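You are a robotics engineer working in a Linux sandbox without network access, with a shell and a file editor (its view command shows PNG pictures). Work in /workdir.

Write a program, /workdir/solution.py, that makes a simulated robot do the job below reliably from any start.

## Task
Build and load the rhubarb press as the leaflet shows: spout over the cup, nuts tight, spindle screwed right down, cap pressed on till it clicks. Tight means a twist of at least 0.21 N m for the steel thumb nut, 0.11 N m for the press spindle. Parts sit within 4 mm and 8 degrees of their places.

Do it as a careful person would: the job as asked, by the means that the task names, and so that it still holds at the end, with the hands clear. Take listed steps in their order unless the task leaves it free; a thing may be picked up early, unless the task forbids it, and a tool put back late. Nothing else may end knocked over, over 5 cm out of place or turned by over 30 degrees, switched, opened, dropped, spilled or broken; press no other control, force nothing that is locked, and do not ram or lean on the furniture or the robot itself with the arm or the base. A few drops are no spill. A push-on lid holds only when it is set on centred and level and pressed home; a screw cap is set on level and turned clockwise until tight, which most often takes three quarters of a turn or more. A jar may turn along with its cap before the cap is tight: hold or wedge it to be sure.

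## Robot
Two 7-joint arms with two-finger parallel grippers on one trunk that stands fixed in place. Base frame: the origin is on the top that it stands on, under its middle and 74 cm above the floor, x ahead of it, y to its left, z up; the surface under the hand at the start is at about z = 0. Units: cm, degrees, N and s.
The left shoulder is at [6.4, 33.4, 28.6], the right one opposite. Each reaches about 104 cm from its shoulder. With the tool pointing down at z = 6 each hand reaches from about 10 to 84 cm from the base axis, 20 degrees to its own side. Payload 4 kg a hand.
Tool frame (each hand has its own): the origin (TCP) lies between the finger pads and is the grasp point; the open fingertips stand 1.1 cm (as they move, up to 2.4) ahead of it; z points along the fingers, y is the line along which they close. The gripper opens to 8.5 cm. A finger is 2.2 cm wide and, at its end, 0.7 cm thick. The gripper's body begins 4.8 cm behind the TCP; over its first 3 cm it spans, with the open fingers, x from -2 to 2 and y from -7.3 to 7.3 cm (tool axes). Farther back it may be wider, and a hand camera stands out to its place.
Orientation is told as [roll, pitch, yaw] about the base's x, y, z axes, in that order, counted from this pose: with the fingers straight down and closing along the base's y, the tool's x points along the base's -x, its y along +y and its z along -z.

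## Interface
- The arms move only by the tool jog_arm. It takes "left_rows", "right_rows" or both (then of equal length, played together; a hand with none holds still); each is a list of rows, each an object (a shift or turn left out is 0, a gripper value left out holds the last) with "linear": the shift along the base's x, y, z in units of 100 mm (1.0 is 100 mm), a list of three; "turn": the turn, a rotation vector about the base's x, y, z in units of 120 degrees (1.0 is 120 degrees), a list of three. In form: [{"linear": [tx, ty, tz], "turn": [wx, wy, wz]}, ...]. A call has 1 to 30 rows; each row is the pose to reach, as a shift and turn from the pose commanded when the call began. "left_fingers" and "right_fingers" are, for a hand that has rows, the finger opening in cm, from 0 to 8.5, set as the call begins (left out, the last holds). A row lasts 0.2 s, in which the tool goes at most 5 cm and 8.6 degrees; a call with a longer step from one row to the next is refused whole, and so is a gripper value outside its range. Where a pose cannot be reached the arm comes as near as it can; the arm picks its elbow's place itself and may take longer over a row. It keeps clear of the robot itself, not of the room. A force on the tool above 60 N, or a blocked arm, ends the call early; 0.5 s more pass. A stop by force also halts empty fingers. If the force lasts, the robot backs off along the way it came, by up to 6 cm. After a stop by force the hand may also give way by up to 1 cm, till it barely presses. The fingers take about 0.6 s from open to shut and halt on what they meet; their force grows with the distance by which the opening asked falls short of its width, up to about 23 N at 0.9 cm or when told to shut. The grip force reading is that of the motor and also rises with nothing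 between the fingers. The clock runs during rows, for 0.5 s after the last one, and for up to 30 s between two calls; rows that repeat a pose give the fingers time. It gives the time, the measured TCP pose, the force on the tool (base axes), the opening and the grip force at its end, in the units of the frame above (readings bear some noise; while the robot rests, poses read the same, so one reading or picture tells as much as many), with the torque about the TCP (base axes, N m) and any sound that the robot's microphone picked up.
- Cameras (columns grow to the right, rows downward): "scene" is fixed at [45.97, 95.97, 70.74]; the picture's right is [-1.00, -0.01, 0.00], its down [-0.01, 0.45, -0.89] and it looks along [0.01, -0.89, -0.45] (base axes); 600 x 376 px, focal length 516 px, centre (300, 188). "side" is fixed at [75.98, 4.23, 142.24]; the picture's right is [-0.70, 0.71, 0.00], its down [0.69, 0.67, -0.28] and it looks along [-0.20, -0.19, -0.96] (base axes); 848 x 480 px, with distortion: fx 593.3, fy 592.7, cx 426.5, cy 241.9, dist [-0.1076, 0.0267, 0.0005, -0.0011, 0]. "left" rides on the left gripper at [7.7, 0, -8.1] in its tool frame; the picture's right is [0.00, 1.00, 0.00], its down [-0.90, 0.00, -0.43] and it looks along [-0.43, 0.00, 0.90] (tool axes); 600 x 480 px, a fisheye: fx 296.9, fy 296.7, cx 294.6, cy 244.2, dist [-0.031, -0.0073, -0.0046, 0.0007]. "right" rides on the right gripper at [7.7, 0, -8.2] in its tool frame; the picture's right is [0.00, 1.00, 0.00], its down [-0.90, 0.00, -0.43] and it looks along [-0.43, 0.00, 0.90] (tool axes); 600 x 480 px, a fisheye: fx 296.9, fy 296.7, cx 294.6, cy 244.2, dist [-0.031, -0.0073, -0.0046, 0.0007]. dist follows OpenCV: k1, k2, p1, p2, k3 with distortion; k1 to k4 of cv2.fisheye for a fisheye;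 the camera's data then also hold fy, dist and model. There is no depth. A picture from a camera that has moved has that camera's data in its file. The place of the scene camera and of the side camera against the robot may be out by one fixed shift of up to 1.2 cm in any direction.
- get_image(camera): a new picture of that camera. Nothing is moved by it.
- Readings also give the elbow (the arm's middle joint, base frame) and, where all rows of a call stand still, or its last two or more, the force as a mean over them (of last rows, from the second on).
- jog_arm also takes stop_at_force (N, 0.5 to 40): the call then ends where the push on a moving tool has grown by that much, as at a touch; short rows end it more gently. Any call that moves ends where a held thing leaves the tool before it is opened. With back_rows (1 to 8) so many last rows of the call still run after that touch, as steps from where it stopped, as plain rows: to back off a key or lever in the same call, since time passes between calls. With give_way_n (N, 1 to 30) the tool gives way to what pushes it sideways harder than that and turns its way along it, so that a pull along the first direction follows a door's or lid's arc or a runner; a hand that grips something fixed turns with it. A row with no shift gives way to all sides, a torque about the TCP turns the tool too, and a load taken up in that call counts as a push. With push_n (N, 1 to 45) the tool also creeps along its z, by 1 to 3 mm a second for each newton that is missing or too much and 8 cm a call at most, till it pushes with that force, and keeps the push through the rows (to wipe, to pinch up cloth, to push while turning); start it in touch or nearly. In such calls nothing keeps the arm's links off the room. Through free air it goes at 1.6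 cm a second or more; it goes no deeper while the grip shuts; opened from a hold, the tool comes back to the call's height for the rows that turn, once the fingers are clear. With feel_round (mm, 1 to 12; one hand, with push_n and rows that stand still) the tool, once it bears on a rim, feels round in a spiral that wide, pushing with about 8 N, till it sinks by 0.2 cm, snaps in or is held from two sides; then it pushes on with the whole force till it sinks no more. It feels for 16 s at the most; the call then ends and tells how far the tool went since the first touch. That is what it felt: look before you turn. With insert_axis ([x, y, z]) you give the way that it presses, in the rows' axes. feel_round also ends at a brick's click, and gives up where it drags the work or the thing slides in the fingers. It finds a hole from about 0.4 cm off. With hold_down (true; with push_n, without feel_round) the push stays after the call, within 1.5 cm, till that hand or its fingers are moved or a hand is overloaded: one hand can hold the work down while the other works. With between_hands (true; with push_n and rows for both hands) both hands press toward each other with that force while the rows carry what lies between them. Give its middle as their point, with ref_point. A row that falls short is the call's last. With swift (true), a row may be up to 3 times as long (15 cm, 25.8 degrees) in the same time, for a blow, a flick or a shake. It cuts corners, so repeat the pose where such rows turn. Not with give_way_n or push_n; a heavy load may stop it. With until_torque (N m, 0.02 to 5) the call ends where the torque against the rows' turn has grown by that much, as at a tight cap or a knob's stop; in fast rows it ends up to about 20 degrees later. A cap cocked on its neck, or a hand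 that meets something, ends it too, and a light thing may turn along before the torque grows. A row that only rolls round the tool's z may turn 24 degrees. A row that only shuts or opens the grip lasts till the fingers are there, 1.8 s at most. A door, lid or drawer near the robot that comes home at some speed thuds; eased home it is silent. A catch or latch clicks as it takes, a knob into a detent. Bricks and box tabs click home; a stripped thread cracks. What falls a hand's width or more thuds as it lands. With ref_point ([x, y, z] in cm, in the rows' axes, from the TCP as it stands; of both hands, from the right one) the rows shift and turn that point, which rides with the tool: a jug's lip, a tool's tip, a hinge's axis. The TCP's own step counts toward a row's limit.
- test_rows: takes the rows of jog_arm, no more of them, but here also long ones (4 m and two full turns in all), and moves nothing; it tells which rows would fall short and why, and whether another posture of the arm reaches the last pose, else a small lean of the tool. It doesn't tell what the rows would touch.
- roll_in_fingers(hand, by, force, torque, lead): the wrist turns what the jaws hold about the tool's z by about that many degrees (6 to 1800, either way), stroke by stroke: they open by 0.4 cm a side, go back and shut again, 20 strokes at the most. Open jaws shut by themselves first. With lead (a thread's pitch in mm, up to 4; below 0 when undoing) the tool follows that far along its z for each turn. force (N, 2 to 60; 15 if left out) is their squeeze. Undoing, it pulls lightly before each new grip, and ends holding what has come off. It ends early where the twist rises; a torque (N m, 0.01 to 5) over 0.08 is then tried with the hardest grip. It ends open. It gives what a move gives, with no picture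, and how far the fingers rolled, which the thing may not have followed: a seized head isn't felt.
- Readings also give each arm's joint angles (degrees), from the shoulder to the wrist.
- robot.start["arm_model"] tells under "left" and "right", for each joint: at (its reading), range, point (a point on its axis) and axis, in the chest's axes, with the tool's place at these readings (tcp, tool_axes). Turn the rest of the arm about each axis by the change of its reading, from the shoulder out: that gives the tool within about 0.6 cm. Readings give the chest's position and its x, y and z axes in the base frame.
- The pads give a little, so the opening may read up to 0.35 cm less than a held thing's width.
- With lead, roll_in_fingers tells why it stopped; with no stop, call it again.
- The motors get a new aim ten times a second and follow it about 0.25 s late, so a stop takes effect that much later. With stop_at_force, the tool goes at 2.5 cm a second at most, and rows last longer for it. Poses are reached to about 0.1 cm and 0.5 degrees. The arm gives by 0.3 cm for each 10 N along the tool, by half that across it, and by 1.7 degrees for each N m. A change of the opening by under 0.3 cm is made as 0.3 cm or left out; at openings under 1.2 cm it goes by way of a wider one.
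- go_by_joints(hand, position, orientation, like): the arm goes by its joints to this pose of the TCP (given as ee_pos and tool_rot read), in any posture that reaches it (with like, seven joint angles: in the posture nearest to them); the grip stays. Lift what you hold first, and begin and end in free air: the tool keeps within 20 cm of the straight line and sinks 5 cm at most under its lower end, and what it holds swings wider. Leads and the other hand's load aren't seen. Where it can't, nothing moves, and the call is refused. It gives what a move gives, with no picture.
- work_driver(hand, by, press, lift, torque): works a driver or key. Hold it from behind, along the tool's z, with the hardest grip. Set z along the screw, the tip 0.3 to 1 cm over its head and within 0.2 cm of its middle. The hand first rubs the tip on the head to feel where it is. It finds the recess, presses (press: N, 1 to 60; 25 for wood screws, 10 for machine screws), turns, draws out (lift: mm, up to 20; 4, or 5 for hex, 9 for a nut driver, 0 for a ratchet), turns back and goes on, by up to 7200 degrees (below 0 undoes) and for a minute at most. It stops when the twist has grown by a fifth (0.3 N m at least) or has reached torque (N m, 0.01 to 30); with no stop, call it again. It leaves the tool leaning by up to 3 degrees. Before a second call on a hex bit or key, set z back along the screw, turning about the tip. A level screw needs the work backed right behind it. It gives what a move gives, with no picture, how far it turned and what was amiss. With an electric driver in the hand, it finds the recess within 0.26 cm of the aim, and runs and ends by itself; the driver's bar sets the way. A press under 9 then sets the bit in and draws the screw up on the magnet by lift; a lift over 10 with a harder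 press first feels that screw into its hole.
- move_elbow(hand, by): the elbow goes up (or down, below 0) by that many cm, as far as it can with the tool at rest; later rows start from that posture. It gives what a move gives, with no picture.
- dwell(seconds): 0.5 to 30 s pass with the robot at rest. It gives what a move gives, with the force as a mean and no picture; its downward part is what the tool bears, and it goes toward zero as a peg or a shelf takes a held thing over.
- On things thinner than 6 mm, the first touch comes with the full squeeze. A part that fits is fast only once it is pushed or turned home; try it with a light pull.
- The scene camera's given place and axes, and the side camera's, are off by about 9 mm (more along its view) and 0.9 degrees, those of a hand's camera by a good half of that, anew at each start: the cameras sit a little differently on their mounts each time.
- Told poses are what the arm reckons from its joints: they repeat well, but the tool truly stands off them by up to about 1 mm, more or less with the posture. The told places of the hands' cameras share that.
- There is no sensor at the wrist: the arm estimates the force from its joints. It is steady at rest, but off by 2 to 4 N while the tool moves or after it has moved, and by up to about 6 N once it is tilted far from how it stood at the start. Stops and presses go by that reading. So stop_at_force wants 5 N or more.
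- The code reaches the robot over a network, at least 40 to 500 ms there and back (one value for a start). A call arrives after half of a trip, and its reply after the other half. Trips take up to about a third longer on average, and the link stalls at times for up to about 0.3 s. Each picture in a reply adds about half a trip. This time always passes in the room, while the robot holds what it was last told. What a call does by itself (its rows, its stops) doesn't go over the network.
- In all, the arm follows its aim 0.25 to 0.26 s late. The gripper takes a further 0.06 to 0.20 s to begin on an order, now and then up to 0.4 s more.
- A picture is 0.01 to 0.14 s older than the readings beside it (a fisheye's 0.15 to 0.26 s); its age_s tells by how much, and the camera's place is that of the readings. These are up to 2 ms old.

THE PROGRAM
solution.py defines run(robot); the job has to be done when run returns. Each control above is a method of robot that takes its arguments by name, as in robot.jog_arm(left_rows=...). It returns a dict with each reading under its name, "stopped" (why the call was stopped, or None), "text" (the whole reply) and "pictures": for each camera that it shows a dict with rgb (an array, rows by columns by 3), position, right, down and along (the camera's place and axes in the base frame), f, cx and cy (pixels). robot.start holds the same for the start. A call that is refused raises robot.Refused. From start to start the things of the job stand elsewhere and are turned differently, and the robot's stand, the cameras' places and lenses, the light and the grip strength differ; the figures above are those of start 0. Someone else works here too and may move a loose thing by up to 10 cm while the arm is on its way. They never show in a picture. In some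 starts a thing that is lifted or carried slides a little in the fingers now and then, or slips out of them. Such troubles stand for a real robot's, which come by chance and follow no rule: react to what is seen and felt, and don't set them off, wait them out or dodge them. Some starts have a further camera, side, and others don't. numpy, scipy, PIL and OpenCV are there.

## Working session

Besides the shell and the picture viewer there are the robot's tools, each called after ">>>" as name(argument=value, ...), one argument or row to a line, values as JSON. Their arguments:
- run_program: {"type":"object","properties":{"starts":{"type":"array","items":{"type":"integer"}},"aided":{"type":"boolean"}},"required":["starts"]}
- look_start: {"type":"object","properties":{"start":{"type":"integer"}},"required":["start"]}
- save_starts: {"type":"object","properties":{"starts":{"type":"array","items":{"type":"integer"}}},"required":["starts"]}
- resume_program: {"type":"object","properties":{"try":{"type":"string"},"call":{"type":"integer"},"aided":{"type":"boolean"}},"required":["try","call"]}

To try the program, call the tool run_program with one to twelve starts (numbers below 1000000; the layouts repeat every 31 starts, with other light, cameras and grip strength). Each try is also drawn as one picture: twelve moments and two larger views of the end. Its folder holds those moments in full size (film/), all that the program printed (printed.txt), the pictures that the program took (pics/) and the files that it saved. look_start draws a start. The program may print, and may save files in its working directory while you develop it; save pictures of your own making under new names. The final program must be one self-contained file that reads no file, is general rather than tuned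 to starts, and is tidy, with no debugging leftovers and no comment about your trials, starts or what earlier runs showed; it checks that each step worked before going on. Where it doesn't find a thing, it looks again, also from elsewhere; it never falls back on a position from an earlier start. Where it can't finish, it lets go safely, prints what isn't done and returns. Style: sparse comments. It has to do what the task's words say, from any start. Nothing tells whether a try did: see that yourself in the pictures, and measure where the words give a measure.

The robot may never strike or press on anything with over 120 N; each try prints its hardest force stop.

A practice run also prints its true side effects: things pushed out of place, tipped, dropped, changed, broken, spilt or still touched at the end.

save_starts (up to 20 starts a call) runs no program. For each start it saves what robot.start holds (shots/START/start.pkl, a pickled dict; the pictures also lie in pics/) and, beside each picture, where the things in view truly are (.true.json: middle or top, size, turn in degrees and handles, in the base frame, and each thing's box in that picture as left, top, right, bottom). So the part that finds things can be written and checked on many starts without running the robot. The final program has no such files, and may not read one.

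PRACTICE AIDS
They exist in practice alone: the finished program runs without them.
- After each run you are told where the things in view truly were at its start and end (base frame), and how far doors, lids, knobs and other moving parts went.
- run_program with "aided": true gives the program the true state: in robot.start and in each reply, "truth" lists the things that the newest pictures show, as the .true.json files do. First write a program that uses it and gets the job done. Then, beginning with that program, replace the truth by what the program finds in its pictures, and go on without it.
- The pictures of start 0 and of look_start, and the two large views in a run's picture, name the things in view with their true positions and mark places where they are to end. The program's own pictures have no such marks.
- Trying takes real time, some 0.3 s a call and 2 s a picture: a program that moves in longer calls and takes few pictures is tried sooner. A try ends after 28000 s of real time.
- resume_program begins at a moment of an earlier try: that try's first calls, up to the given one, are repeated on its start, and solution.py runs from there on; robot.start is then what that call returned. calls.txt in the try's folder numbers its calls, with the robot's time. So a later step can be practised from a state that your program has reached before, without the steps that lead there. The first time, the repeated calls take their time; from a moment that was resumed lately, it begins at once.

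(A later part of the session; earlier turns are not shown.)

View /workdir/pics/m1.png

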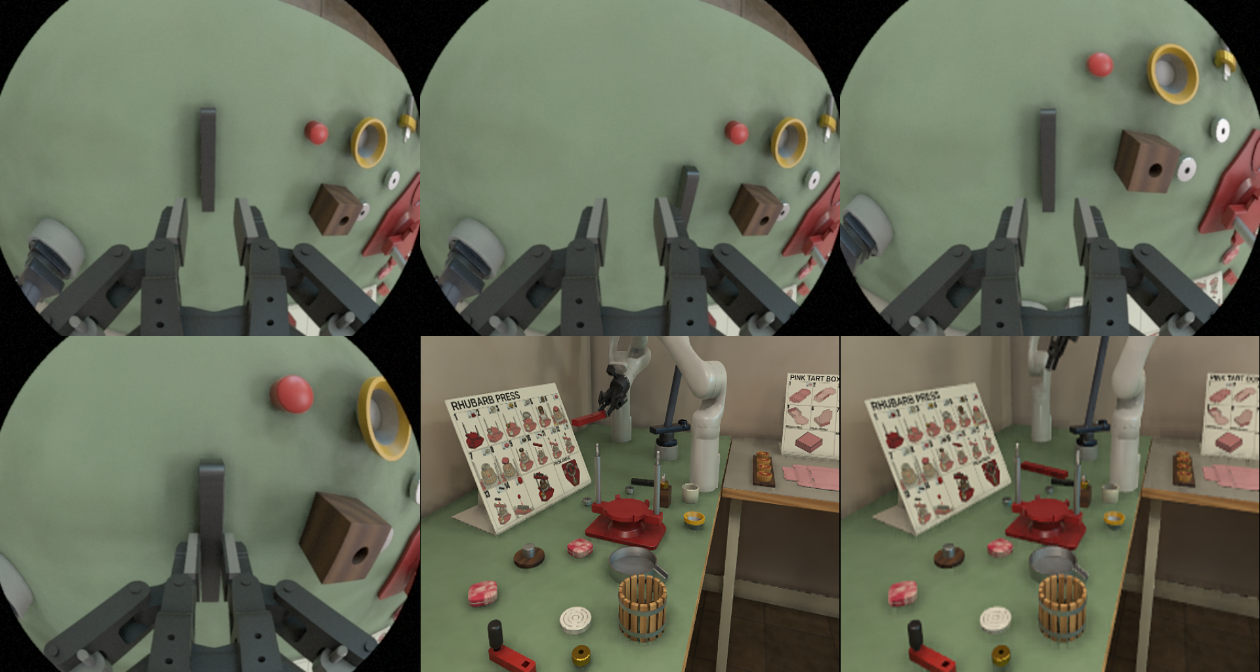

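```bash
cd /workdir && wc -l src/*.py && cat src/k_move.py
```

```text
   104 src/a_geom.py
    84 src/b_arm.py
    91 src/c_view.py
   252 src/d_shapes.py
    72 src/e_fit.py
   325 src/f_find.py
   176 src/g_world.py
   182 src/h_hand.py
   130 src/i_plan.py
   177 src/j_eye.py
   434 src/k_move.py
   369 src/l_job.py
  2396 total
# ---------------------------------------------------------------- taking and setting down

@dataclasses.dataclass
class Place:
    """Where a thing is to rest, on the base or on the bench, and how it is to be brought there."""

    rest: object
    turns: object
    on_base: bool = True
    rise: float = HOVER  # heights that it is carried in at, aimed from and let go from
    near: float = 1.5
    drop: float = 0.0
    plumb: float = 90  # greatest pitch of the grip
    roll: float = 0  # room that the wrist needs
    host: object = None  # the part that it goes on or into, with so much play, keyed to it or not
    play: float = 0.0
    keyed: bool = False
    rings: int = 1  # of taps that seek the way in
    leeway: float = 0.27  # how far off it may end, sideways and in height
    slack: float = 0.4

    def poses(self, world):
        """Poses to let go at."""
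        pose = raised(world.poses["base"] @ self.rest if self.on_base else self.rest, self.drop)
        return np.array([frame(pose[:3, 3], rot("z", turn) @ pose[:3, :3]) for turn in self.turns])


def tumbled(name, pose):
    """Whether a thing has to be set upright before it is fitted."""
    return kind_of(name) in TILTS and name != "spindle" and lean_of(pose) > 30


def next_tilt(kind, tilt):
    """The tilt that a fallen thing is given next on its way to upright."""
    return max(tilt - 100, *(lower for lower in TILTS[kind] if lower < tilt - 20))


class Mover(Scout):
    """Picks things up and brings them to their places."""

    def __init__(self, robot):
        super().__init__(robot)
        self.setbacks, self.random = 0, np.random.default_rng(0)

    def varied(self, cost):
        """Costs, the more shuffled the more often a step has gone wrong."""
        return cost + 12 * max(self.setbacks - 1, 0) * self.random.random(cost.shape)

    def rate(self, hand, name, hold, poses, place):
        """Grips for a thing, and for each of its poses and each grip a posture and the cost of going on to a place."""
        if hold.grips:
            choice = hold.grips
        elif tumbled(name, poses[0]) or tumbled(name, place.rest):
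            choice = righting_grips(hold, lean_of(poses[0]), lean_of(place.rest))
        elif name == "spindle" and on_its_side(poses[0]):
            choice = lying_grips(hold)
        else:
            choice = standing_grips(kind_of(name), hold, place.plumb)
        grips, prices = map(np.array, zip(*choice))
        q, cost = rate_grips(hand, name, poses, grips, HOVER, (hold.width, hold.wide))
        if np.isfinite(cost).any():
            cost += rate_grips(hand, name, place.poses(self.world), grips, place.rise, (hold.width, hold.parting))[1].min(0)
        return grips, q, cost + prices

    def rate_places(self, place):
        """For each way in which the load may lie at a place, a posture over it and its cost."""
        hand = self.hand
        rated = rate_grips(hand, hand.load, place.poses(self.world), inv(hand.seat)[None], place.rise, (hand.hold.width, hand.hold.parting), 0.35)
        return [v[:, 0] for v in rated]

    def plan(self, name, hold, place):
        """The best way to take a thing that lets it be set at a place, as (cost, posture, its pose, grip), or None."""
        hand, pose = self.hand, self.world.poses[name]
        poses = turned(pose, [0] if on_its_side(pose) and kind_of(name) in TILTS else hold.turns)
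        grips, q, cost = self.rate(hand, name, hold, poses, place)
        cost = self.varied(cost + 0.08 * np.abs(q - hand.joints).max(2))
        best = zip(*np.unravel_index(np.argsort(cost, axis=None), cost.shape))
        return next(hand.reachable([(cost[i, j], q[i, j], poses[i], grips[j]) for i, j in best if np.isfinite(cost[i, j])], hold.wide), None)

    def take(self, name, hold, way, chances=0):
        """Grips a thing and lifts it, for so many tries at fitting it."""
        world, hand = self.world, self.hand
        _, q, world.poses[name], grip = way
        hand.fingers(hold.wide)
        if not hand.travel(q, raised(world.poses[name] @ grip, HOVER)):
            raise Trouble(f"no way leads to the {name}")
        self.review(name, hand.look())
        tool = world.poses[name] @ grip
        hand.shift(raised(tool, HOVER))
        if hand.slide(tool, stop_at_force=9):
            raise Trouble(f"the fingers met something on the way down to the {name}")
        hand.fingers(0)
        note("gripped", name, hand.gap, hand.force)
        if not hold.width - min(0.6 * hold.width, 0.4) < hand.gap < hold.width + 0.6:
            hand.fingers(hold.wide)
            raise Trouble(f"the fingers got no proper hold of the {name}")
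        hand.load, hand.hold, hand.held, hand.lifted_to, hand.chances = name, hold, hand.gap, q, chances
        hand.seat = inv(hand.pose) @ world.poses.pop(name)
        self.see_load(hand.look(), resting=True)
        above = hand.aim[2, 3] + HOVER
        if kind_of(name) in TILTS:
            self.leave_edge()
        hand.slide(raised(hand.aim, above - hand.aim[2, 3]))
        hand.lifted_to = hand.joints

    def leave_edge(self):
        """Draws a load that could roll off the bench away from the edge, as far as there is room, while it is still low."""
        world, hand = self.world, self.hand
        balls, low, here = hand.balls(), raised(hand.aim, 1.5), middle_of(hand.load, hand.aim @ hand.seat)
        shifts = np.vstack([ring(r, 0, 18) for r in (4, 7, 10, 13)])
        gains = np.minimum(depth_within(world.edges, here + shifts), 18) - depth_within(world.edges, here) - 0.2 * np.linalg.norm(shifts, axis=1)
        for shift in shifts[np.argsort(-gains)[:np.sum(gains > 2)]]:
            path = np.array([shifted(low, t * shift) for t in np.linspace(0, 1, 14)] + [shifted(low, shift + UP * dz) for dz in (2, 4, 6)])
            room = world.clearance(carry(path, balls[:, :3]), balls[:, 3], sunk=9)
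            if room.min() > np.clip(room[0] - 0.1, 0.3, 1.5) and room[13:].min() > 3:
                q, reached = hand.arm.refine(np.tile(hand.joints, (len(path), 1)), path)
                if reached.all() and hand.arm.slack(q).min() > 0.6 and link_clearance(hand.arm, world, q, balls).min() > 1.5:
                    note("inland", hand.load, depth_within(world.edges, here), depth_within(world.edges, here + shift))
                    hand.jog(path[:14])
                    return

    def review(self, name, view):
        """Makes sure that a thing, and those around it, still stand where they were."""
        world = self.world
        before = dict(world.poses)
        around = [other for other, pose in before.items() if other not in (name, "leaflet", *world.built) and apart(pose, view.tool) < 16]
        doubtful = [] if self.check(name, [view], 0.4) else [name]
        doubtful += [other for other in around if self.check(other, [view], 0.3) is False]
        aim, moved = self.hand.aim, False
        self.doubts.update(doubtful)
        for other in doubtful:
            self.search(other, before[other], [view])
            if apart(world.poses[other], before[other]) > 0.8:
                self.doubts[other], moved = 0, True
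        if moved or name in doubtful or self.hand.aim is not aim:
            raise Trouble("not where they were: " + ", ".join(doubtful))

    def see_load(self, view, resting=False):
        """Whether the held thing is seen, and so how it sits in the fingers; once lifted, it may have slid down in them."""
        hand, seat = self.hand, self.hand.seat
        if hand.load == "spindle" and not resting and lean_of(view.tool @ seat) < 30:
            return self.see_spindle(view)
        eye, hidden = inv(view.pose) @ view.tool, functools.partial(self.world.hidden, skip=[hand.load])
        fall = frame(UP * (tip_lead(view.gap) - 0.7), rot("y", math.degrees(math.atan2(-view.tool[2, 0], -view.tool[2, 2]))))

        def fit(spread, guess=None):
            sight = Sight(view, SHAPES[kind_of(hand.load)], lambda x: eye @ fall @ twist(x) @ inv(fall) @ seat, hidden)
            return Fit([sight], spread, (5, 3, 2, 1.5), guess)

        def likeliest(spread, across, down, pivots):
            fits = [fit(spread, [x, 0, z, 0, pivot, 0]) for x in across for z in down for pivot in pivots]
            return max(fits, key=lambda f: f.support - 0.04 * np.linalg.norm(f.x[:3]) - 0.2 * abs(f.x[4]))

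        if resting:
            best = likeliest([0.2, 0.1, 0.03, 0.003, 0.003, 0.02 * (len(LOOKS[kind_of(hand.load)][0]) > 1)], (0, -0.15, 0.15, -0.3, 0.3), [0], [0])
            note("seat", hand.load, best.support, best.x, dev=(view, best))
        else:
            overlap = tip_lead(view.gap) - apply(seat, SHAPES[kind_of(hand.load)].cloud)[:, 2].min()
            best = likeliest([0.02, 0.05, 0.3, 0.004, 0.005, 0.004], [0], np.arange(-0.5, np.clip(overlap, 1, 3), 0.25), [0])
            free = likeliest([0.3, 0.05, 0.3, 0.01, 0.05, 0.01], (0, -0.3, 0.3), (best.x[2],), (0, -0.12, 0.12, -0.27, 0.27))
            note("load", hand.load, best.support, best.x[2], free.support, free.support > 1.3 * best.support and free.x, dev=(view, best))
            best = free if free.support > 1.3 * best.support else best
        if best.support > 0.25:
            hand.seat = fall @ twist(best.x) @ inv(fall) @ seat
        return best.support > 0.25

    def see_spindle(self, view):
        """Likewise for the upright spindle, which is often seen end on; there its brass collar and its square tell the most."""
        hand, brass, hidden = self.hand, view.toned("brass"), functools.partial(self.world.hidden, skip=["spindle"])
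        hub = frame(apply(hand.seat, 4.8 * UP), rot("y", math.degrees(math.atan2(-view.tool[2, 0], -view.tool[2, 2]))))
        eye, rest = inv(view.pose) @ view.tool, inv(hub) @ hand.seat

        def seat(x):
            return hub @ twist(x) @ rest @ flat(0, 0, 0, math.degrees(x[6]))

        def likeliest(shown, spread, guesses, reaches=(5, 3, 2, 1.5)):
            fits = [Fit([Sight(v, SHAPES[s], lambda x: eye @ seat(x), hidden) for v, s in shown], spread, reaches, x) for x in guesses]
            return max(fits, key=lambda f: f.support - 0.06 * np.linalg.norm(f.x[:3]) - 0.3 * np.linalg.norm(f.x[3:5]))

        shown, rolls = [(brass, "collar"), (view, "spindle"), (brass, "square"), (view, "square")], np.radians(range(0, 90, 18))
        best = likeliest(shown, [0.05, 0.05, 0.12, 0.025, 0.025, 0, 9], [[0, 0, z, 0, 0, 0, roll] for z in (0, 0.3, 0.6, 1) for roll in rolls])
        rough = likeliest(shown[:2], [1, 0.1, 0.15, 0, 0, 0, 0], [[x, 0, z, 0, 0, 0, 0] for x in np.linspace(-1.6, 1.6, 9) for z in (0, 0.5)], (10, 6, 3, 2))
        free = likeliest(shown, [1, 0.1, 0.15, 0.04, 0.06, 0, 9], [[*rough.x[:4], pivot, 0, roll] for pivot in (0, -0.15, 0.15) for roll in rolls])
        note("load", hand.load, best.support, best.x[2], free.support, free.support > 1.3 * best.support and free.x[:6], best.x[:6], dev=(view, best))
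        best = free if free.support > 1.3 * best.support else best
        if best.support > 0.2:
            hand.seat = seat(best.x)
        return best.support > 0.2

    def see_base(self, view):
        """Pose of the base as this very posture of the arm reckons it."""
        world = self.world
        pose = world.poses["base"]
        sight = Sight(view, SHAPES["base"], lambda x: inv(view.pose) @ pose @ twist(x), functools.partial(world.hidden, skip=["base"]))
        fit = Fit([sight], [0.5, 0.5, 0.03, 0.0005, 0.0005, 0.05], (8, 5, 3, 2, 1.5))
        note("anchor", fit.support, sight.share, fit.x, dev=(view, fit))
        if sight.share < 0.12:
            return pose
        if fit.support < 0.4:
            self.astray["base"] = pose
            raise Trouble("the base is not where it was")
        seen = pose @ twist(fit.x)
        world.put("base", flat(*seen[:2, 3], 0, yaw_of(seen)))
        return seen

    def bring(self, place):
        """Holds the load just over its place; gives the pose that it is to be let go at."""
        world, hand, name = self.world, self.hand, self.hand.load
        poses, grip = place.poses(world), inv(hand.seat)
        q, cost = self.rate_places(place)
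        cost = self.varied(cost + 0.08 * np.abs(q - hand.joints).max(1) + hand.arm.cramped(q, place.roll))
        i = next((i for i in np.argsort(cost)[:8] if np.isfinite(cost[i]) and hand.travel(q[i], raised(poses[i] @ grip, place.rise))), None)
        if i is None:
            raise Trouble(f"no way leads to the {name}'s place")
        if not place.on_base:
            self.see_load(hand.look())
            return poses[i]
        relative = inv(world.poses["base"]) @ poses[i]

        def sighted():
            view = hand.look()
            if not self.see_load(view):
                raise Trouble(f"the {name} is not seen in the fingers")
            return view

        pose = self.see_base(sighted()) @ relative
        over = raised(pose @ inv(hand.seat), place.near)
        hand.shift(raised(over, hand.aim[2, 3] - over[2, 3]))
        if over[2, 3] < hand.aim[2, 3] - 4 and hand.slide(raised(over, 3)) or hand.slide(over, stop_at_force=10):
            raise Trouble(f"the {name} met something on its way down")
        sighted()
        hand.shift(raised(pose @ inv(hand.seat), place.near))
        return pose

    def height(self, pose):
        return (self.hand.pose @ self.hand.seat)[2, 3] - pose[2, 3]

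    def lower(self, pose):
        """Lowers the load till it bears on something; tells how high over the pose it then is."""
        hand, above = self.hand, self.height(pose)
        if above <= 0.8 or not hand.slide(raised(hand.aim, 0.6 - above), 0.25, stop_at_force=8):
            hand.slide(raised(hand.aim, -min(above, 0.6) - 0.45), 0.1, stop_at_force=5)
        note("lowered", self.height(pose), hand.force)
        return self.height(pose)

    def settle(self, pose, place):
        """Brings the load home from just over its place; where it stands up, taps round about."""
        hand, over = self.hand, self.hand.aim
        for offset in np.vstack([ring(0.2 * k, 0, max(6 * k, 1)) for k in range(place.rings + 1)]):
            if offset.any():
                hand.slide(raised(hand.aim, over[2, 3] - hand.aim[2, 3]), 0.5)
                hand.shift(shifted(over, offset))
            if self.lower(pose) < place.slack:
                break
            hand.press(8)
            for wiggle in (6, -12) if place.keyed else ():
                if self.height(pose) > place.slack:
                    hand.turn_about(pose[:3, 3], wiggle, 5)
            if self.lower(pose) < place.slack:
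                break
        if abs(self.height(pose)) > place.slack:
            raise Trouble(f"the {hand.load} ends {self.height(pose):+.1f} cm off its height")

    def release(self, pose, rise=HOVER):
        """Lets the load go, to rest at a pose, and draws back."""
        hand, name = self.hand, self.hand.load
        hand.load = None
        hand.fingers(hand.hold.parting)
        self.world.poses[name] = pose
        if hand.hold.grips:
            hand.slide(hand.aim @ flat(0, 0, -2.5), 0.5)
        hand.slide(raised(hand.aim, rise))

    def set_down(self, place):
        hand = self.hand
        pose = self.bring(place)
        if not place.on_base:
            self.lower(raised(pose, -place.drop))
        elif place.drop:  # the fingers don't fit into the basket: they stop just over its rim
            tips = apply(hand.aim, finger_shape(round(hand.gap, 2)).cloud)[:, 2].min()
            if hand.slide(raised(hand.aim, RIM_Z + 0.25 - tips), 0.25, stop_at_force=6):
                raise Trouble(f"the {hand.load} met the basket")
        else:
            self.settle(pose, place)
            if hand.load == "spindle" and not (self.see_load(hand.look()) and lean_of(hand.pose @ hand.seat) < 12):
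                raise Trouble("the spindle has turned in the fingers")
        self.release(raised(pose, -place.drop))

    def free_spots(self, name, near):
        """Free spots of the bench within easy reach, the best first."""
        world, reach = self.world, SHAPES[kind_of(name)].reach
        spots = world.free[:, :3]
        room = np.minimum(world.free[:, 3], world.clearance(spots[:, None] + 0.7 * UP, np.zeros(1), sunk=99, most=16))
        cost = 4 * np.maximum(reach + 5 - room, 0) + 0.05 * distances(spots, [near])[:, 0] + 0.5 * np.maximum(25 - spots[:, 0], 0)
        for hand in (self.main, self.hand):
            cost += np.maximum(np.abs(distances(spots, [hand.arm.shoulder])[:, 0] - 48) - 12, 0)
        cost = np.where(room < reach + 1, np.inf, self.varied(4 * cost))
        while np.isfinite(cost.min(initial=np.inf)):
            spot = spots[cost.argmin()]
            cost[distances(spots, [spot])[:, 0] < 8] = np.inf
            yield spot

    def stages(self, name, place=None):
        """Places on the bench, from which the main hand can take a thing on to a place if one is given.

        A fallen thing is to lie there one tilt nearer to upright, or failing that as it does now."""
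        world, kind = self.world, kind_of(name)
        at = self.hand.pose @ self.hand.seat if self.hand.load else world.poses[name]
        tilts = [min(TILTS.get(kind, [0]), key=lambda tilt: abs(tilt - lean_of(at)))]
        if tumbled(name, at) and not self.hand.load:
            tilts.insert(0, next_tilt(kind, lean_of(at)))
        for tilt in tilts:
            rest = LYING if kind == "spindle" else resting(kind, tilt)
            for spot in itertools.islice(self.free_spots(name, at[:3, 3]), 8):
                stage = Place(flat(*spot) @ rest, ROUND, on_base=False)
                if place is not None:
                    hold, goal = HOLDS[kind], place
                    if tumbled(name, rest):
                        hold, goal = holds_for(name, rest)[-1], Place(flat(*spot) @ resting(kind, next_tilt(kind, tilt)), ROUND, on_base=False)
                    onward = self.rate(self.main, name, hold, stage.poses(world), goal)[2].min(1)
                    stage.turns = np.array(ROUND)[onward < min(onward.min() + 20, 200)]
                if len(stage.turns):
                    yield stage

    def put_aside(self, onward=None):
        """Sets the load down on a free place of the bench."""
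        name = self.hand.load
        for drop, place in ((0, onward), (0.6, onward), (0.6, None), (1.5, None)):
            for stage in self.stages(name, place):
                stage.drop = drop
                if np.isfinite(self.rate_places(stage)[1]).any():
                    return self.set_down(stage)
        self.put_back()

    def put_back(self):
        """Lowers the load till it bears on something, where it was lifted if a way leads there, and lets go."""
        hand = self.hand
        hand.travel(hand.lifted_to)
        hand.slide(raised(hand.aim, -lowest(hand.load, hand.aim @ hand.seat) - 0.3), 0.25, stop_at_force=6)
        self.release(hand.pose @ hand.seat)

    def ready(self, hand):
        self.use(hand)
        if not hand.calibrated:
            self.calibrate(self.look_round(self.world.poses["base"][:3, 3], 3) or [hand.look()])

    def tip_over(self, hand, name, hold, rest):
        """Whether a hand could take a bar and let it go, on a free place of the bench, at a tilt from which it falls flat."""
        self.ready(hand)
        for spot in itertools.islice(self.free_spots(name, self.world.poses[name][:3, 3]), 8):
            stage = Place(flat(*spot) @ rest, ROUND, on_base=False)
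            way = self.plan(name, hold, stage)
            if way:
                note("tip", hand.side, name, spot, way[0], lean_of(way[2] @ way[3] @ frame(axes=DOWN)))
                self.take(name, hold, way)
                self.set_down(stage)
                self.search(name, self.world.poses[name])
                return True
        return False

    def restage(self, hand, name, onward=None):
        """Whether a hand could move a thing to a free place of the bench."""
        world = self.world
        self.ready(hand)
        pose = world.poses[name]
        for stage in self.stages(name, onward):
            ways = [(hold, self.plan(name, hold, stage)) for hold in holds_for(name, pose)]
            hold, way = min(ways, key=lambda pair: pair[1][0] if pair[1] else np.inf)
            if way:
                note("stage", hand.side, name, hold.height, stage.rest[:2, 3], way[0], lean_of(way[2] @ way[3] @ frame(axes=DOWN)), lean_of(pose), lean_of(stage.rest))
                self.take(name, hold, way)
                self.set_down(stage)
                if tumbled(name, pose):
                    self.search(name, world.poses[name])
                return True
        return False

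    def drag(self, hand, name):
        """Whether the shut fingertips of a hand could draw a hemmed-in thing into the open."""
        world, pose, balls = self.world, self.world.poses[name], hand_balls(0.0)
        cloud, middle, shifts = apply(pose, SHAPES[kind_of(name)].cloud), middle_of(name, pose), ring(6, 0, 18)
        room = np.array([world.clearance(cloud + t * shifts[:, None], np.zeros(len(cloud)), [name], sunk=9) for t in np.linspace(0, 1, 7)])
        good = (room.min(0) > min(room[0, 0], 0.3) - 0.15) & (room[-1] > room[0] + 1) & (depth_within(world.edges, middle + shifts) > 8)
        if not good.any():
            return False
        shift, above = shifts[np.argmax(np.where(good, room.sum(0), -np.inf))], cloud[:, 2].max() - middle[2]
        ways = list(itertools.product(ROUND, (0, 15, 30, 45)))
        tools = np.array([tool_frame(middle, *way) @ flat(0, 0, -tip_lead(0.0)) for way in ways])
        steps = np.vstack([np.linspace(0 * UP, end, 7) for end in (shift, UP * (above + HOVER))])
        room = np.min([world.clearance(carry(tools, balls[:, :3]) + step, balls[:, 3], [name], sunk=9) for step in steps], 0)
        self.use(hand)
        hand.fingers(0.0)
        cost = np.array(ways)[:, 1] - 15 * room + sum(hand.postures(np.array([shifted(T, t * shift) for T in tools]), balls)[1] for t in (0, 1))
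        i = hand.visit([raised(tool, above + HOVER) for tool in tools], np.where(room > 0.1, cost, np.inf))
        if i is None:
            return False
        note("drag", hand.side, name, ways[i], shift)
        if not hand.slide(raised(tools[i], above + 1.2), stop_at_force=9):
            hand.slide(tools[i], 0.15, stop_at_force=5)
            hand.slide(shifted(hand.aim, shift), 0.3, push_n=5, insert_axis=[0, 0, -1])
        hand.slide(raised(hand.aim, above + HOVER))
        self.search(name, shifted(pose, shift))
        return True

    def both_hands(self):
        return sorted(self.hands, key=lambda hand: hand is not self.main)

    def empty_hand(self, onward=None):
        held = self.hand.load
        if held is not None:
            self.put_aside(onward)
            self.search(held, self.world.poses[held])

    def fetch(self, name, place):
        """Gets a thing into the main hand so that it can go to its place, by way of the bench if need be."""
        world, hold = self.world, HOLDS[kind_of(name)]
        self.empty_hand(place if self.hand.load == name else None)
        hands = self.both_hands()
        for _ in range(5):
            if name in BARS and world.poses[name][2, 1] > 0.75 and any(self.tip_over(hand, name, *off_edge(name)) for hand in hands):
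                continue
            self.use(self.main)
            way = None if tumbled(name, world.poses[name]) else self.plan(name, hold, place)
            note("ways", name, way and (round(way[0]), round(lean_of(way[2] @ way[3] @ frame(axes=DOWN)))))
            if way:
                return self.take(name, hold, way, 1 if name == "spindle" else 2)
            loose = [other for other in world.poses if kind_of(other) in HOLDS and other not in (name, *world.built)]
            rim = footprint(name, world.poses[name])[:, 0]
            gaps = {other: distances(rim, apply(world.poses[other], SHAPES[kind_of(other)].cloud)).min() for other in loose}
            moves = [(name, place)] + [(other, None) for other in sorted(loose, key=gaps.get) if gaps[other] < 8]
            if not any(self.restage(hand, *move) for move in moves for hand in hands) and not any(self.drag(hand, name) for hand in hands):
                break
        self.astray[name] = world.poses[name]
        raise Trouble(f"no hand can get hold of the {name}")
```

```bash
cd /workdir && cat src/l_job.py
```

```text
# ---------------------------------------------------------------- the press

def on_base(x, y, z, turns=ROUND, top=20.5, **options):
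    return Place(flat(x, y, z), turns, rise=max(top - z - options.get("drop", 0), 4), **options)


# In the leaflet's order; nuts, spindle and cap are placed where their threads or snap begin.
PLACES = {
    "cup": on_base(0, CUP_Y, 1.0),
    "strainer": on_base(0, CUP_Y, 2.8, near=2.4, host="cup"),
    "pan": on_base(0, 0, BED_Z, [0], near=2.0),
    "basket": on_base(0, 0, FLOOR_Z, HOLDS["basket"].turns, near=3.0, leeway=0.2),
    "bag1": on_base(0, 0, FLOOR_Z, QUARTERS, drop=6.0),
    "disc": on_base(0, 0, FLOOR_Z + 1.8, drop=4.3),
    "bag2": on_base(0, 0, FLOOR_Z + 2.7, QUARTERS, drop=3.3),
    "plate": on_base(0, 0, FLOOR_Z + 4.5, near=2.2, host="basket", play=0.1),
    "beam": on_base(0, 0, SHOULDER_Z, [0, 180], near=3.3, plumb=32),
    "nut1": on_base(POST_X, 0, STUD_Z, near=1.0, plumb=0, roll=110),
    "nut2": on_base(-POST_X, 0, STUD_Z, near=1.0, plumb=0, roll=110),
    "spindle": on_base(0, 0, BEAM_Z - 3.1, top=21.5, near=4.0, host="beam", rings=2, slack=0.9),
    "handle": on_base(0, 0, BEAM_Z + 1.4, QUARTERS, top=24.5, near=3.0, plumb=20, roll=30, host="beam", keyed=True),
    "cap": on_base(0, 0, BEAM_Z + 2.85, top=24.5, near=1.6, plumb=20, host="beam"),
}

# How far a part screws down, its lead in mm, the twist to give it, and the fingertips' height over its foot.
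THREADS = {"nut": (0.75, 1.25, 0.3, 0.5), "spindle": (1.0, 1.75, 0.18, 4.4)}

TRIES = 18


class Job(Mover):
    """The steps of the leaflet."""

    def __init__(self, robot):
        super().__init__(robot)
        self.left = list(PLACES)

    def come_down(self, name, height, gap, roll=0):
        """Hovers upright over a built part; gives the tool pose that has the fingertips at a height over its foot."""
        world, hand = self.world, self.hand
        pose, rise = world.poses[name], max(24.5 - world.poses[name][2, 3] - height, 5)
        tools = np.array([tool_frame(pose[:3, 3] + UP * (height + tip_lead(gap)), yaw) for yaw in ROUND])
        balls = hand_balls(gap)
        room = np.min([world.clearance(carry(tools, balls[:, :3]) + UP * dz, balls[:, 3], [name]) for dz in range(0, 12, 2)], 0)
        hand.fingers(gap)
        i = hand.visit([raised(tool, rise) for tool in tools], np.where(room > 0.05, 30 * np.maximum(1 - room, 0), np.inf), roll)
        if i is None:
            raise Trouble(f"the hand does not get over the {name}")
        relative = inv(world.poses["base"]) @ tools[i]
        tool = self.see_base(hand.look()) @ relative
        hand.shift(raised(tool, rise))
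        return tool

    def inspect(self, name):
        """Whether a look from above finds a part on the press; notes where it lies."""
        hand, pose = self.hand, self.world.poses[name]
        ways = [(tool_frame((0, 0, 0), yaw, pitch), z) for yaw in ROUND for pitch in (0, 15) for z in (33, 37)]
        tools = [shifted(T, np.r_[pose[:2, 3], z] - (T @ hand.camera @ hand.mount)[:3, 3]) for T, z in ways]
        if hand.visit(tools, np.array([z for _, z in ways])) is None:
            raise Trouble(f"no view of the {name} is to be had")
        return self.seen_from_above(name, hand.look())

    def seen_from_above(self, name, view):
        self.see_base(view)
        world, kind, pose = self.world, kind_of(name), self.world.poses[name]

        def likeliest(starts):
            return max((fit_resting(world, name, start, [view], (5, 3, 2, 1.5)) for start in starts), key=lambda f: f[1].support)

        offsets = np.linspace(-0.9, 0.9, 7)
        seen, fit = likeliest(shifted(pose, offset) for offset in spots(offsets, offsets, [0]))
        if len(LOOKS[kind][0]) > 1:
            seen, fit = likeliest(turned(seen, range(-12, 13, 3)))
        tone, patch = LOOKS[kind][1][0]
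        share = 1 if kind == "spindle" else tone_share(world, [view], name, apply(seen, patch), tone)
        note("inspect", name, fit.support, share, (inv(world.poses["base"]) @ seen)[:2, 3], wrap(yaw_of(seen) - yaw_of(pose)), dev=(view, fit))
        if fit.support < (0.45 if name == "beam" else 0.3) or share < 0.15:  # the beam is as red as the base beneath it
            return False
        world.poses[name] = seen
        return True

    def place_of(self, name):
        """A part's place, given how the parts before it have come to lie."""
        place, back = copy.copy(PLACES[name]), inv(self.world.poses["base"])
        if place.host:
            off = (back @ self.world.poses[place.host] - place.rest)[:3, 3] * [1, 1, 0]
            place.rest = shifted(place.rest, unit(off) * max(np.linalg.norm(off) - place.play, 0))
        if place.keyed:
            place.turns = yaw_of(back @ self.world.poses["spindle"]) + np.array(QUARTERS)
        return place

    def misfit(self, name):
        """The shift and the turn that would put a part right."""
        pose, goals = self.world.poses[name], self.place_of(name).poses(self.world)
        turn = min((wrap(yaw_of(goal) - yaw_of(pose)) for goal in goals), key=abs)
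        return (self.world.poses["base"] @ PLACES[name].rest - pose)[:3, 3] * [1, 1, 0], turn if len(goals) <= 4 else 0.0

    def fits(self, name):
        shift, turn = self.misfit(name)
        return np.linalg.norm(shift) < PLACES[name].leeway and abs(turn) < 5

    def nudge(self, name):
        """Drags what lies in the basket to its middle with the shut fingertips."""
        world, hand = self.world, self.hand
        (shift, turn), pose = self.misfit(name), world.poses[name]
        tool = self.come_down(name, SHAPES[kind_of(name)].cloud[:, 2].max(), 0.0, 30)
        if hand.slide(raised(tool, 0.5), stop_at_force=10):
            raise Trouble(f"the fingers met something on the way down to the {name}")
        hand.slide(raised(tool, -0.4), 0.1, stop_at_force=5)
        hand.slide(frame(hand.aim[:3, 3] + shift, rot("z", turn) @ hand.aim[:3, :3]), 0.1, push_n=6, insert_axis=[0, 0, -1])
        hand.slide(raised(hand.aim, RIM_Z + 9 - hand.aim[2, 3]))
        world.poses[name] = frame(pose[:3, 3] + shift, rot("z", turn) @ pose[:3, :3])

    def start_nut(self, place):
        """Turns the held nut onto its stud till a light pull no longer lifts it."""
        hand, name = self.hand, self.hand.load
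        pose = self.bring(place)
        if abs(self.lower(pose)) > 0.3:
            raise Trouble(f"the {name} does not meet its stud")
        hand.turn_about(pose[:3, 3], -80, 4)
        resting = hand.aim
        if not hand.slide(raised(resting, 0.8), 0.1, stop_at_force=7):
            raise Trouble(f"the thread of the {name} has not caught")
        hand.slide(resting, 0.1)
        self.release(raised(pose, -0.05), 5)

    def screw(self, name):
        """Screws a part down till it is tight, and a second try turns it no farther."""
        world, hand, kind = self.world, self.hand, kind_of(name)
        travel, lead, torque, tips = THREADS[kind]
        home = PLACES[name].rest[2, 3] - travel
        tool = self.come_down(name, tips, HOLDS[kind].parting, 110)
        if hand.slide(tool, stop_at_force=9):
            raise Trouble(f"the fingers met something on the way down to the {name}")
        for _ in range(10):
            stopped = hand.order("roll_in_fingers", hand=hand.side, by=720, lead=lead, torque=torque) or ""
            hand.aim, rolled = hand.pose, hand.reply["fingers rolled"]
            if "nothing" in stopped:
                raise Trouble(f"the fingers find no {name} to turn")
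            sunk = min(rolled / 3600 * lead, world.poses[name][2, 3] - home)
            world.poses[name], tool = raised(world.poses[name], -sunk), raised(tool, -sunk)
            note("rolled", rolled, stopped, world.poses[name][2, 3] - home, hand.pose[2, 3] - tool[2, 3], hand.joints[6])
            hand.slide(frame(tool[:3, 3], hand.aim[:3, :3]))
            if "torque asked" in stopped and rolled < 45:
                break
        else:
            hand.slide(raised(hand.aim, HOVER))
            if name == "spindle" and self.measure(name)[2, 3] < home + 0.25:
                raise UpsideDown("the spindle is right down and turns freely")
            raise Trouble(f"the {name} does not get tight")
        hand.slide(raised(hand.aim, HOVER))
        if self.measure(name)[2, 3] > home + 0.25:
            raise Trouble(f"the {name} is not right down")
        world.poses[name][2, 3] = home

    def unscrew(self, name):
        """Undoes a nut till it comes away in the fingers."""
        world, hand, hold = self.world, self.hand, HOLDS["nut"]
        _, lead, torque, tips = THREADS["nut"]
        self.measure(name)
        tool = self.come_down(name, tips, hold.parting, 110)
        if hand.slide(tool, stop_at_force=9):
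            raise Trouble(f"the fingers met something on the way down to the {name}")
        hand.seat = inv(tool) @ world.poses[name]
        for _ in range(6):
            stopped = hand.order("roll_in_fingers", hand=hand.side, by=-720, lead=-lead, force=40, torque=3 * torque)
            hand.aim = hand.pose
            note("unrolled", hand.reply["fingers rolled"], stopped, hand.gap, hand.pose[2, 3] - tool[2, 3], hand.joints[6])
            if abs(hand.gap - hold.width) < 0.3:
                hand.load, hand.hold, hand.held, hand.lifted_to = name, hold, hand.gap, hand.joints
                world.built.remove(name)
                del world.poses[name]
                return hand.slide(raised(hand.aim, HOVER), 0.5, stop_at_force=12)
        raise Trouble(f"the {name} does not come off")

    def measure(self, name):
        """The pose of a part on top of the press, from close views that slant in from three sides."""
        hand, views, yaws = self.hand, [], []
        top = apply(self.world.poses[name], UP * SHAPES[kind_of(name)].cloud[:, 2].max()) - UP
        hand.fingers(8.5)
        for _ in range(3):
            ways = [(yaw, pitch, far) for yaw in ROUND for pitch in (-10, 0) for far in (15, 18) if all(abs(wrap(yaw - y)) >= 60 for y in yaws)]
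            i = hand.visit([hand.looking(top, *way) for way in ways], np.array([pitch + 4 * far for _, pitch, far in ways]))
            if i is not None:
                yaws.append(ways[i][0])
                views.append(hand.look())
        if len(views) < 2:
            raise Trouble(f"no close views of the {name} are to be had")
        return self.seen_close(name, views)

    def seen_close(self, name, views):
        world, fits = self.world, []
        pose, shape = world.poses[name], SHAPES["square" if name == "spindle" else kind_of(name)]
        for dz, turn in itertools.product((-0.4, 0, 0.4, 0.8), range(0, 90, 15) if name == "spindle" else [0]):
            start = pose @ flat(0, 0, dz, turn)
            sights = [Sight(view, shape, lambda x, view=view, i=i, start=start: inv(view.pose) @ shifted(start @ twist(x), x[6 + 3 * i:9 + 3 * i]),
                            functools.partial(world.hidden, skip=[name])) for i, view in enumerate(views)]
            fit = Fit(sights, [0.2, 0.2, 0.5, 0, 0, 0.15 * (name in ("spindle", "handle"))] + [0.04] * 3 * len(views), (6, 4, 3, 2, 1.5))
            fits.append((fit.support, start @ twist(fit.x), fit))
        support, seen, fit = max(fits, key=lambda f: f[0])
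        note("measure", name, support, (inv(world.poses["base"]) @ seen)[:3, 3], yaw_of(inv(world.poses["base"]) @ seen), dev=(views[0], fit))
        if support < 0.3:
            self.give_up_for_lost(name)
        world.poses[name] = seen
        return seen

    def press_cap(self, place):
        """Sets the held cap on the pin and pushes till it clicks."""
        hand = self.hand
        pose = self.bring(place)
        hand.sounds = ""
        self.settle(pose, place)
        for force in (16, 22, 32):
            hand.press(force)
            if "snap" in hand.sounds or "click" in hand.sounds:
                return self.release(raised(pose, -0.15), 5)
        raise Trouble("the cap does not click")

    def put_on(self, name):
        hand, place = self.hand, self.place_of(name)
        if hand.load != name and name not in self.world.poses:
            self.search(name, self.world.poses["base"])
        if hand.load != name or hand.chances <= 0:
            self.fetch(name, place)
        {"nut": self.start_nut, "cap": self.press_cap}.get(kind_of(name), self.set_down)(place)
        self.world.built.append(name)

    def give_up_for_lost(self, name):
        self.world.built.remove(name)
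        self.astray[name] = self.world.poses.pop(name)
        raise Trouble(f"the {name} is not on the press")

    def finish(self, name):
        """Does what is left to do for a part that is on the press, and checks it."""
        world, kind = self.world, kind_of(name)
        if kind in THREADS:
            return self.screw(name)
        if kind in ("handle", "cap"):
            if self.measure(name)[2, 3] > PLACES[name].rest[2, 3] + 0.25 or not self.fits(name):
                world.built.remove(name)
                raise Trouble(f"the {name} does not sit right")
            world.poses[name][2, 3] = PLACES[name].rest[2, 3]
            return
        for nudges_left in range(3, -1, -1):
            if not self.inspect(name):
                self.give_up_for_lost(name)
            if self.fits(name):
                return
            if not PLACES[name].drop:
                world.built.remove(name)
                raise Trouble(f"the {name} does not sit right")
            if nudges_left:
                self.nudge(name)
        print(f"the {name} lies a little off the basket's middle")

    def back_off(self):
        """Gets the hand clear after some trouble; shutting fingers may have caught an edge of what they lost."""
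        hand = self.hand
        if hand.holding():
            hand.chances -= 1
        elif hand.load is not None:
            self.astray[hand.load], hand.load = hand.pose @ hand.seat, None
            hand.fingers(hand.gap + 0.8)
        if hand.aim[2, 3] < 27 and hand.slide(raised(hand.aim, 4), 0.5, stop_at_force=12) and hand.load is not None:
            self.astray[hand.load] = hand.pose @ hand.seat  # it has caught on the press
            self.release(hand.pose @ hand.seat)

    def search(self, name, last, views=()):
        """A part that was last near its place is looked for there first; tells whether it lies there."""
        world = self.world
        place = world.poses["base"] @ PLACES[name].rest if name in PLACES else None
        if place is not None and apart(last, place) < 5 and last[2, 3] > place[2, 3] - 1.5:
            world.poses[name] = flat(*place[:3, 3], yaw_of(last))
            if self.inspect(name):
                return True
            del world.poses[name]
        super().search(name, last, views)
        return False

    def recover(self, step):
        """Looks for whatever has gone astray; now and then, for the part of this step, in its own place first."""
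        self.back_off()
        if step in self.astray and self.setbacks % 3 == 0:
            self.astray[step] = self.world.poses["base"] @ PLACES[step].rest
        for name, pose in sorted(self.astray.items(), key=lambda item: item[0] != "base"):
            if self.search(name, pose):
                self.world.built.append(name)
            del self.astray[name]

    def fit(self, name):
        if name not in self.world.built:
            self.put_on(name)
        elif kind_of(name) in THREADS:
            self.measure(name)
        self.finish(name)

    def take_off(self, name):
        """Moves a part from the press to the bench."""
        world = self.world
        if name in world.built and kind_of(name) == "nut":
            self.unscrew(name)
        elif name in world.built:
            world.built.remove(name)
        if self.hand.load is None and middle_of(name, world.poses[name])[2] > RIM_Z:
            if not self.restage(self.main, name):
                raise Trouble(f"the {name} cannot be taken off")
        self.empty_hand()

    def turn_over(self, name):
        self.empty_hand()
        if on_its_side(self.world.poses[name]):
            return
        if not any(self.tip_over(hand, name, *end_over_end()) for hand in self.both_hands()):
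            self.restage(self.main, name)
            raise Trouble(f"no hand can turn the {name} over")

    def persist(self, action, name):
        """Does one thing to a part, and tries anew where it goes wrong."""
        for self.setbacks in range(TRIES):
            try:
                if self.setbacks:
                    self.recover(name)
                return action(name)
            except (Trouble, self.robot.Refused) as trouble:
                print(f"{name}: {trouble}")
                note("TROUBLE", name, trouble)
        raise Trouble(f"the {name} could not be fitted")

    def build(self):
        """The leaflet's steps; a beam that has fallen may prove to be upside down, and is then turned over."""
        turned_over = 0
        while self.left:
            try:
                self.persist(self.fit, self.left[0])
                note("MARK", self.left[0])
                self.left.pop(0)
            except UpsideDown as trouble:
                print(f"spindle: {trouble}")
                if turned_over == 2:
                    raise
                self.left, turned_over = ["beam", "nut1", "nut2", *self.left], turned_over + 1
                for name in self.left[3::-1]:
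                    self.persist(self.take_off, name)
                    note("MARK", "off", name)
                self.persist(self.turn_over, "beam")
                note("MARK", "turned")

    def withdraw(self):
        """Puts down whatever is still held and takes the hand away."""
        for let_go in (self.put_aside, self.put_aside, self.put_back):
            try:
                self.back_off()
                if self.hand.holding():
                    let_go()
                return self.hand.park()
            except (Trouble, self.robot.Refused) as trouble:
                print(trouble)
                self.setbacks += 2


def run(robot):
    job = Job(robot)
    try:
        job.survey()
        job.build()
    except Exception as trouble:  # whatever went wrong, the hand still has to let go and get clear
        print(trouble)
    job.withdraw()
    print("not done: " + ", ".join(job.left) if job.left else "the press is built and loaded")
```

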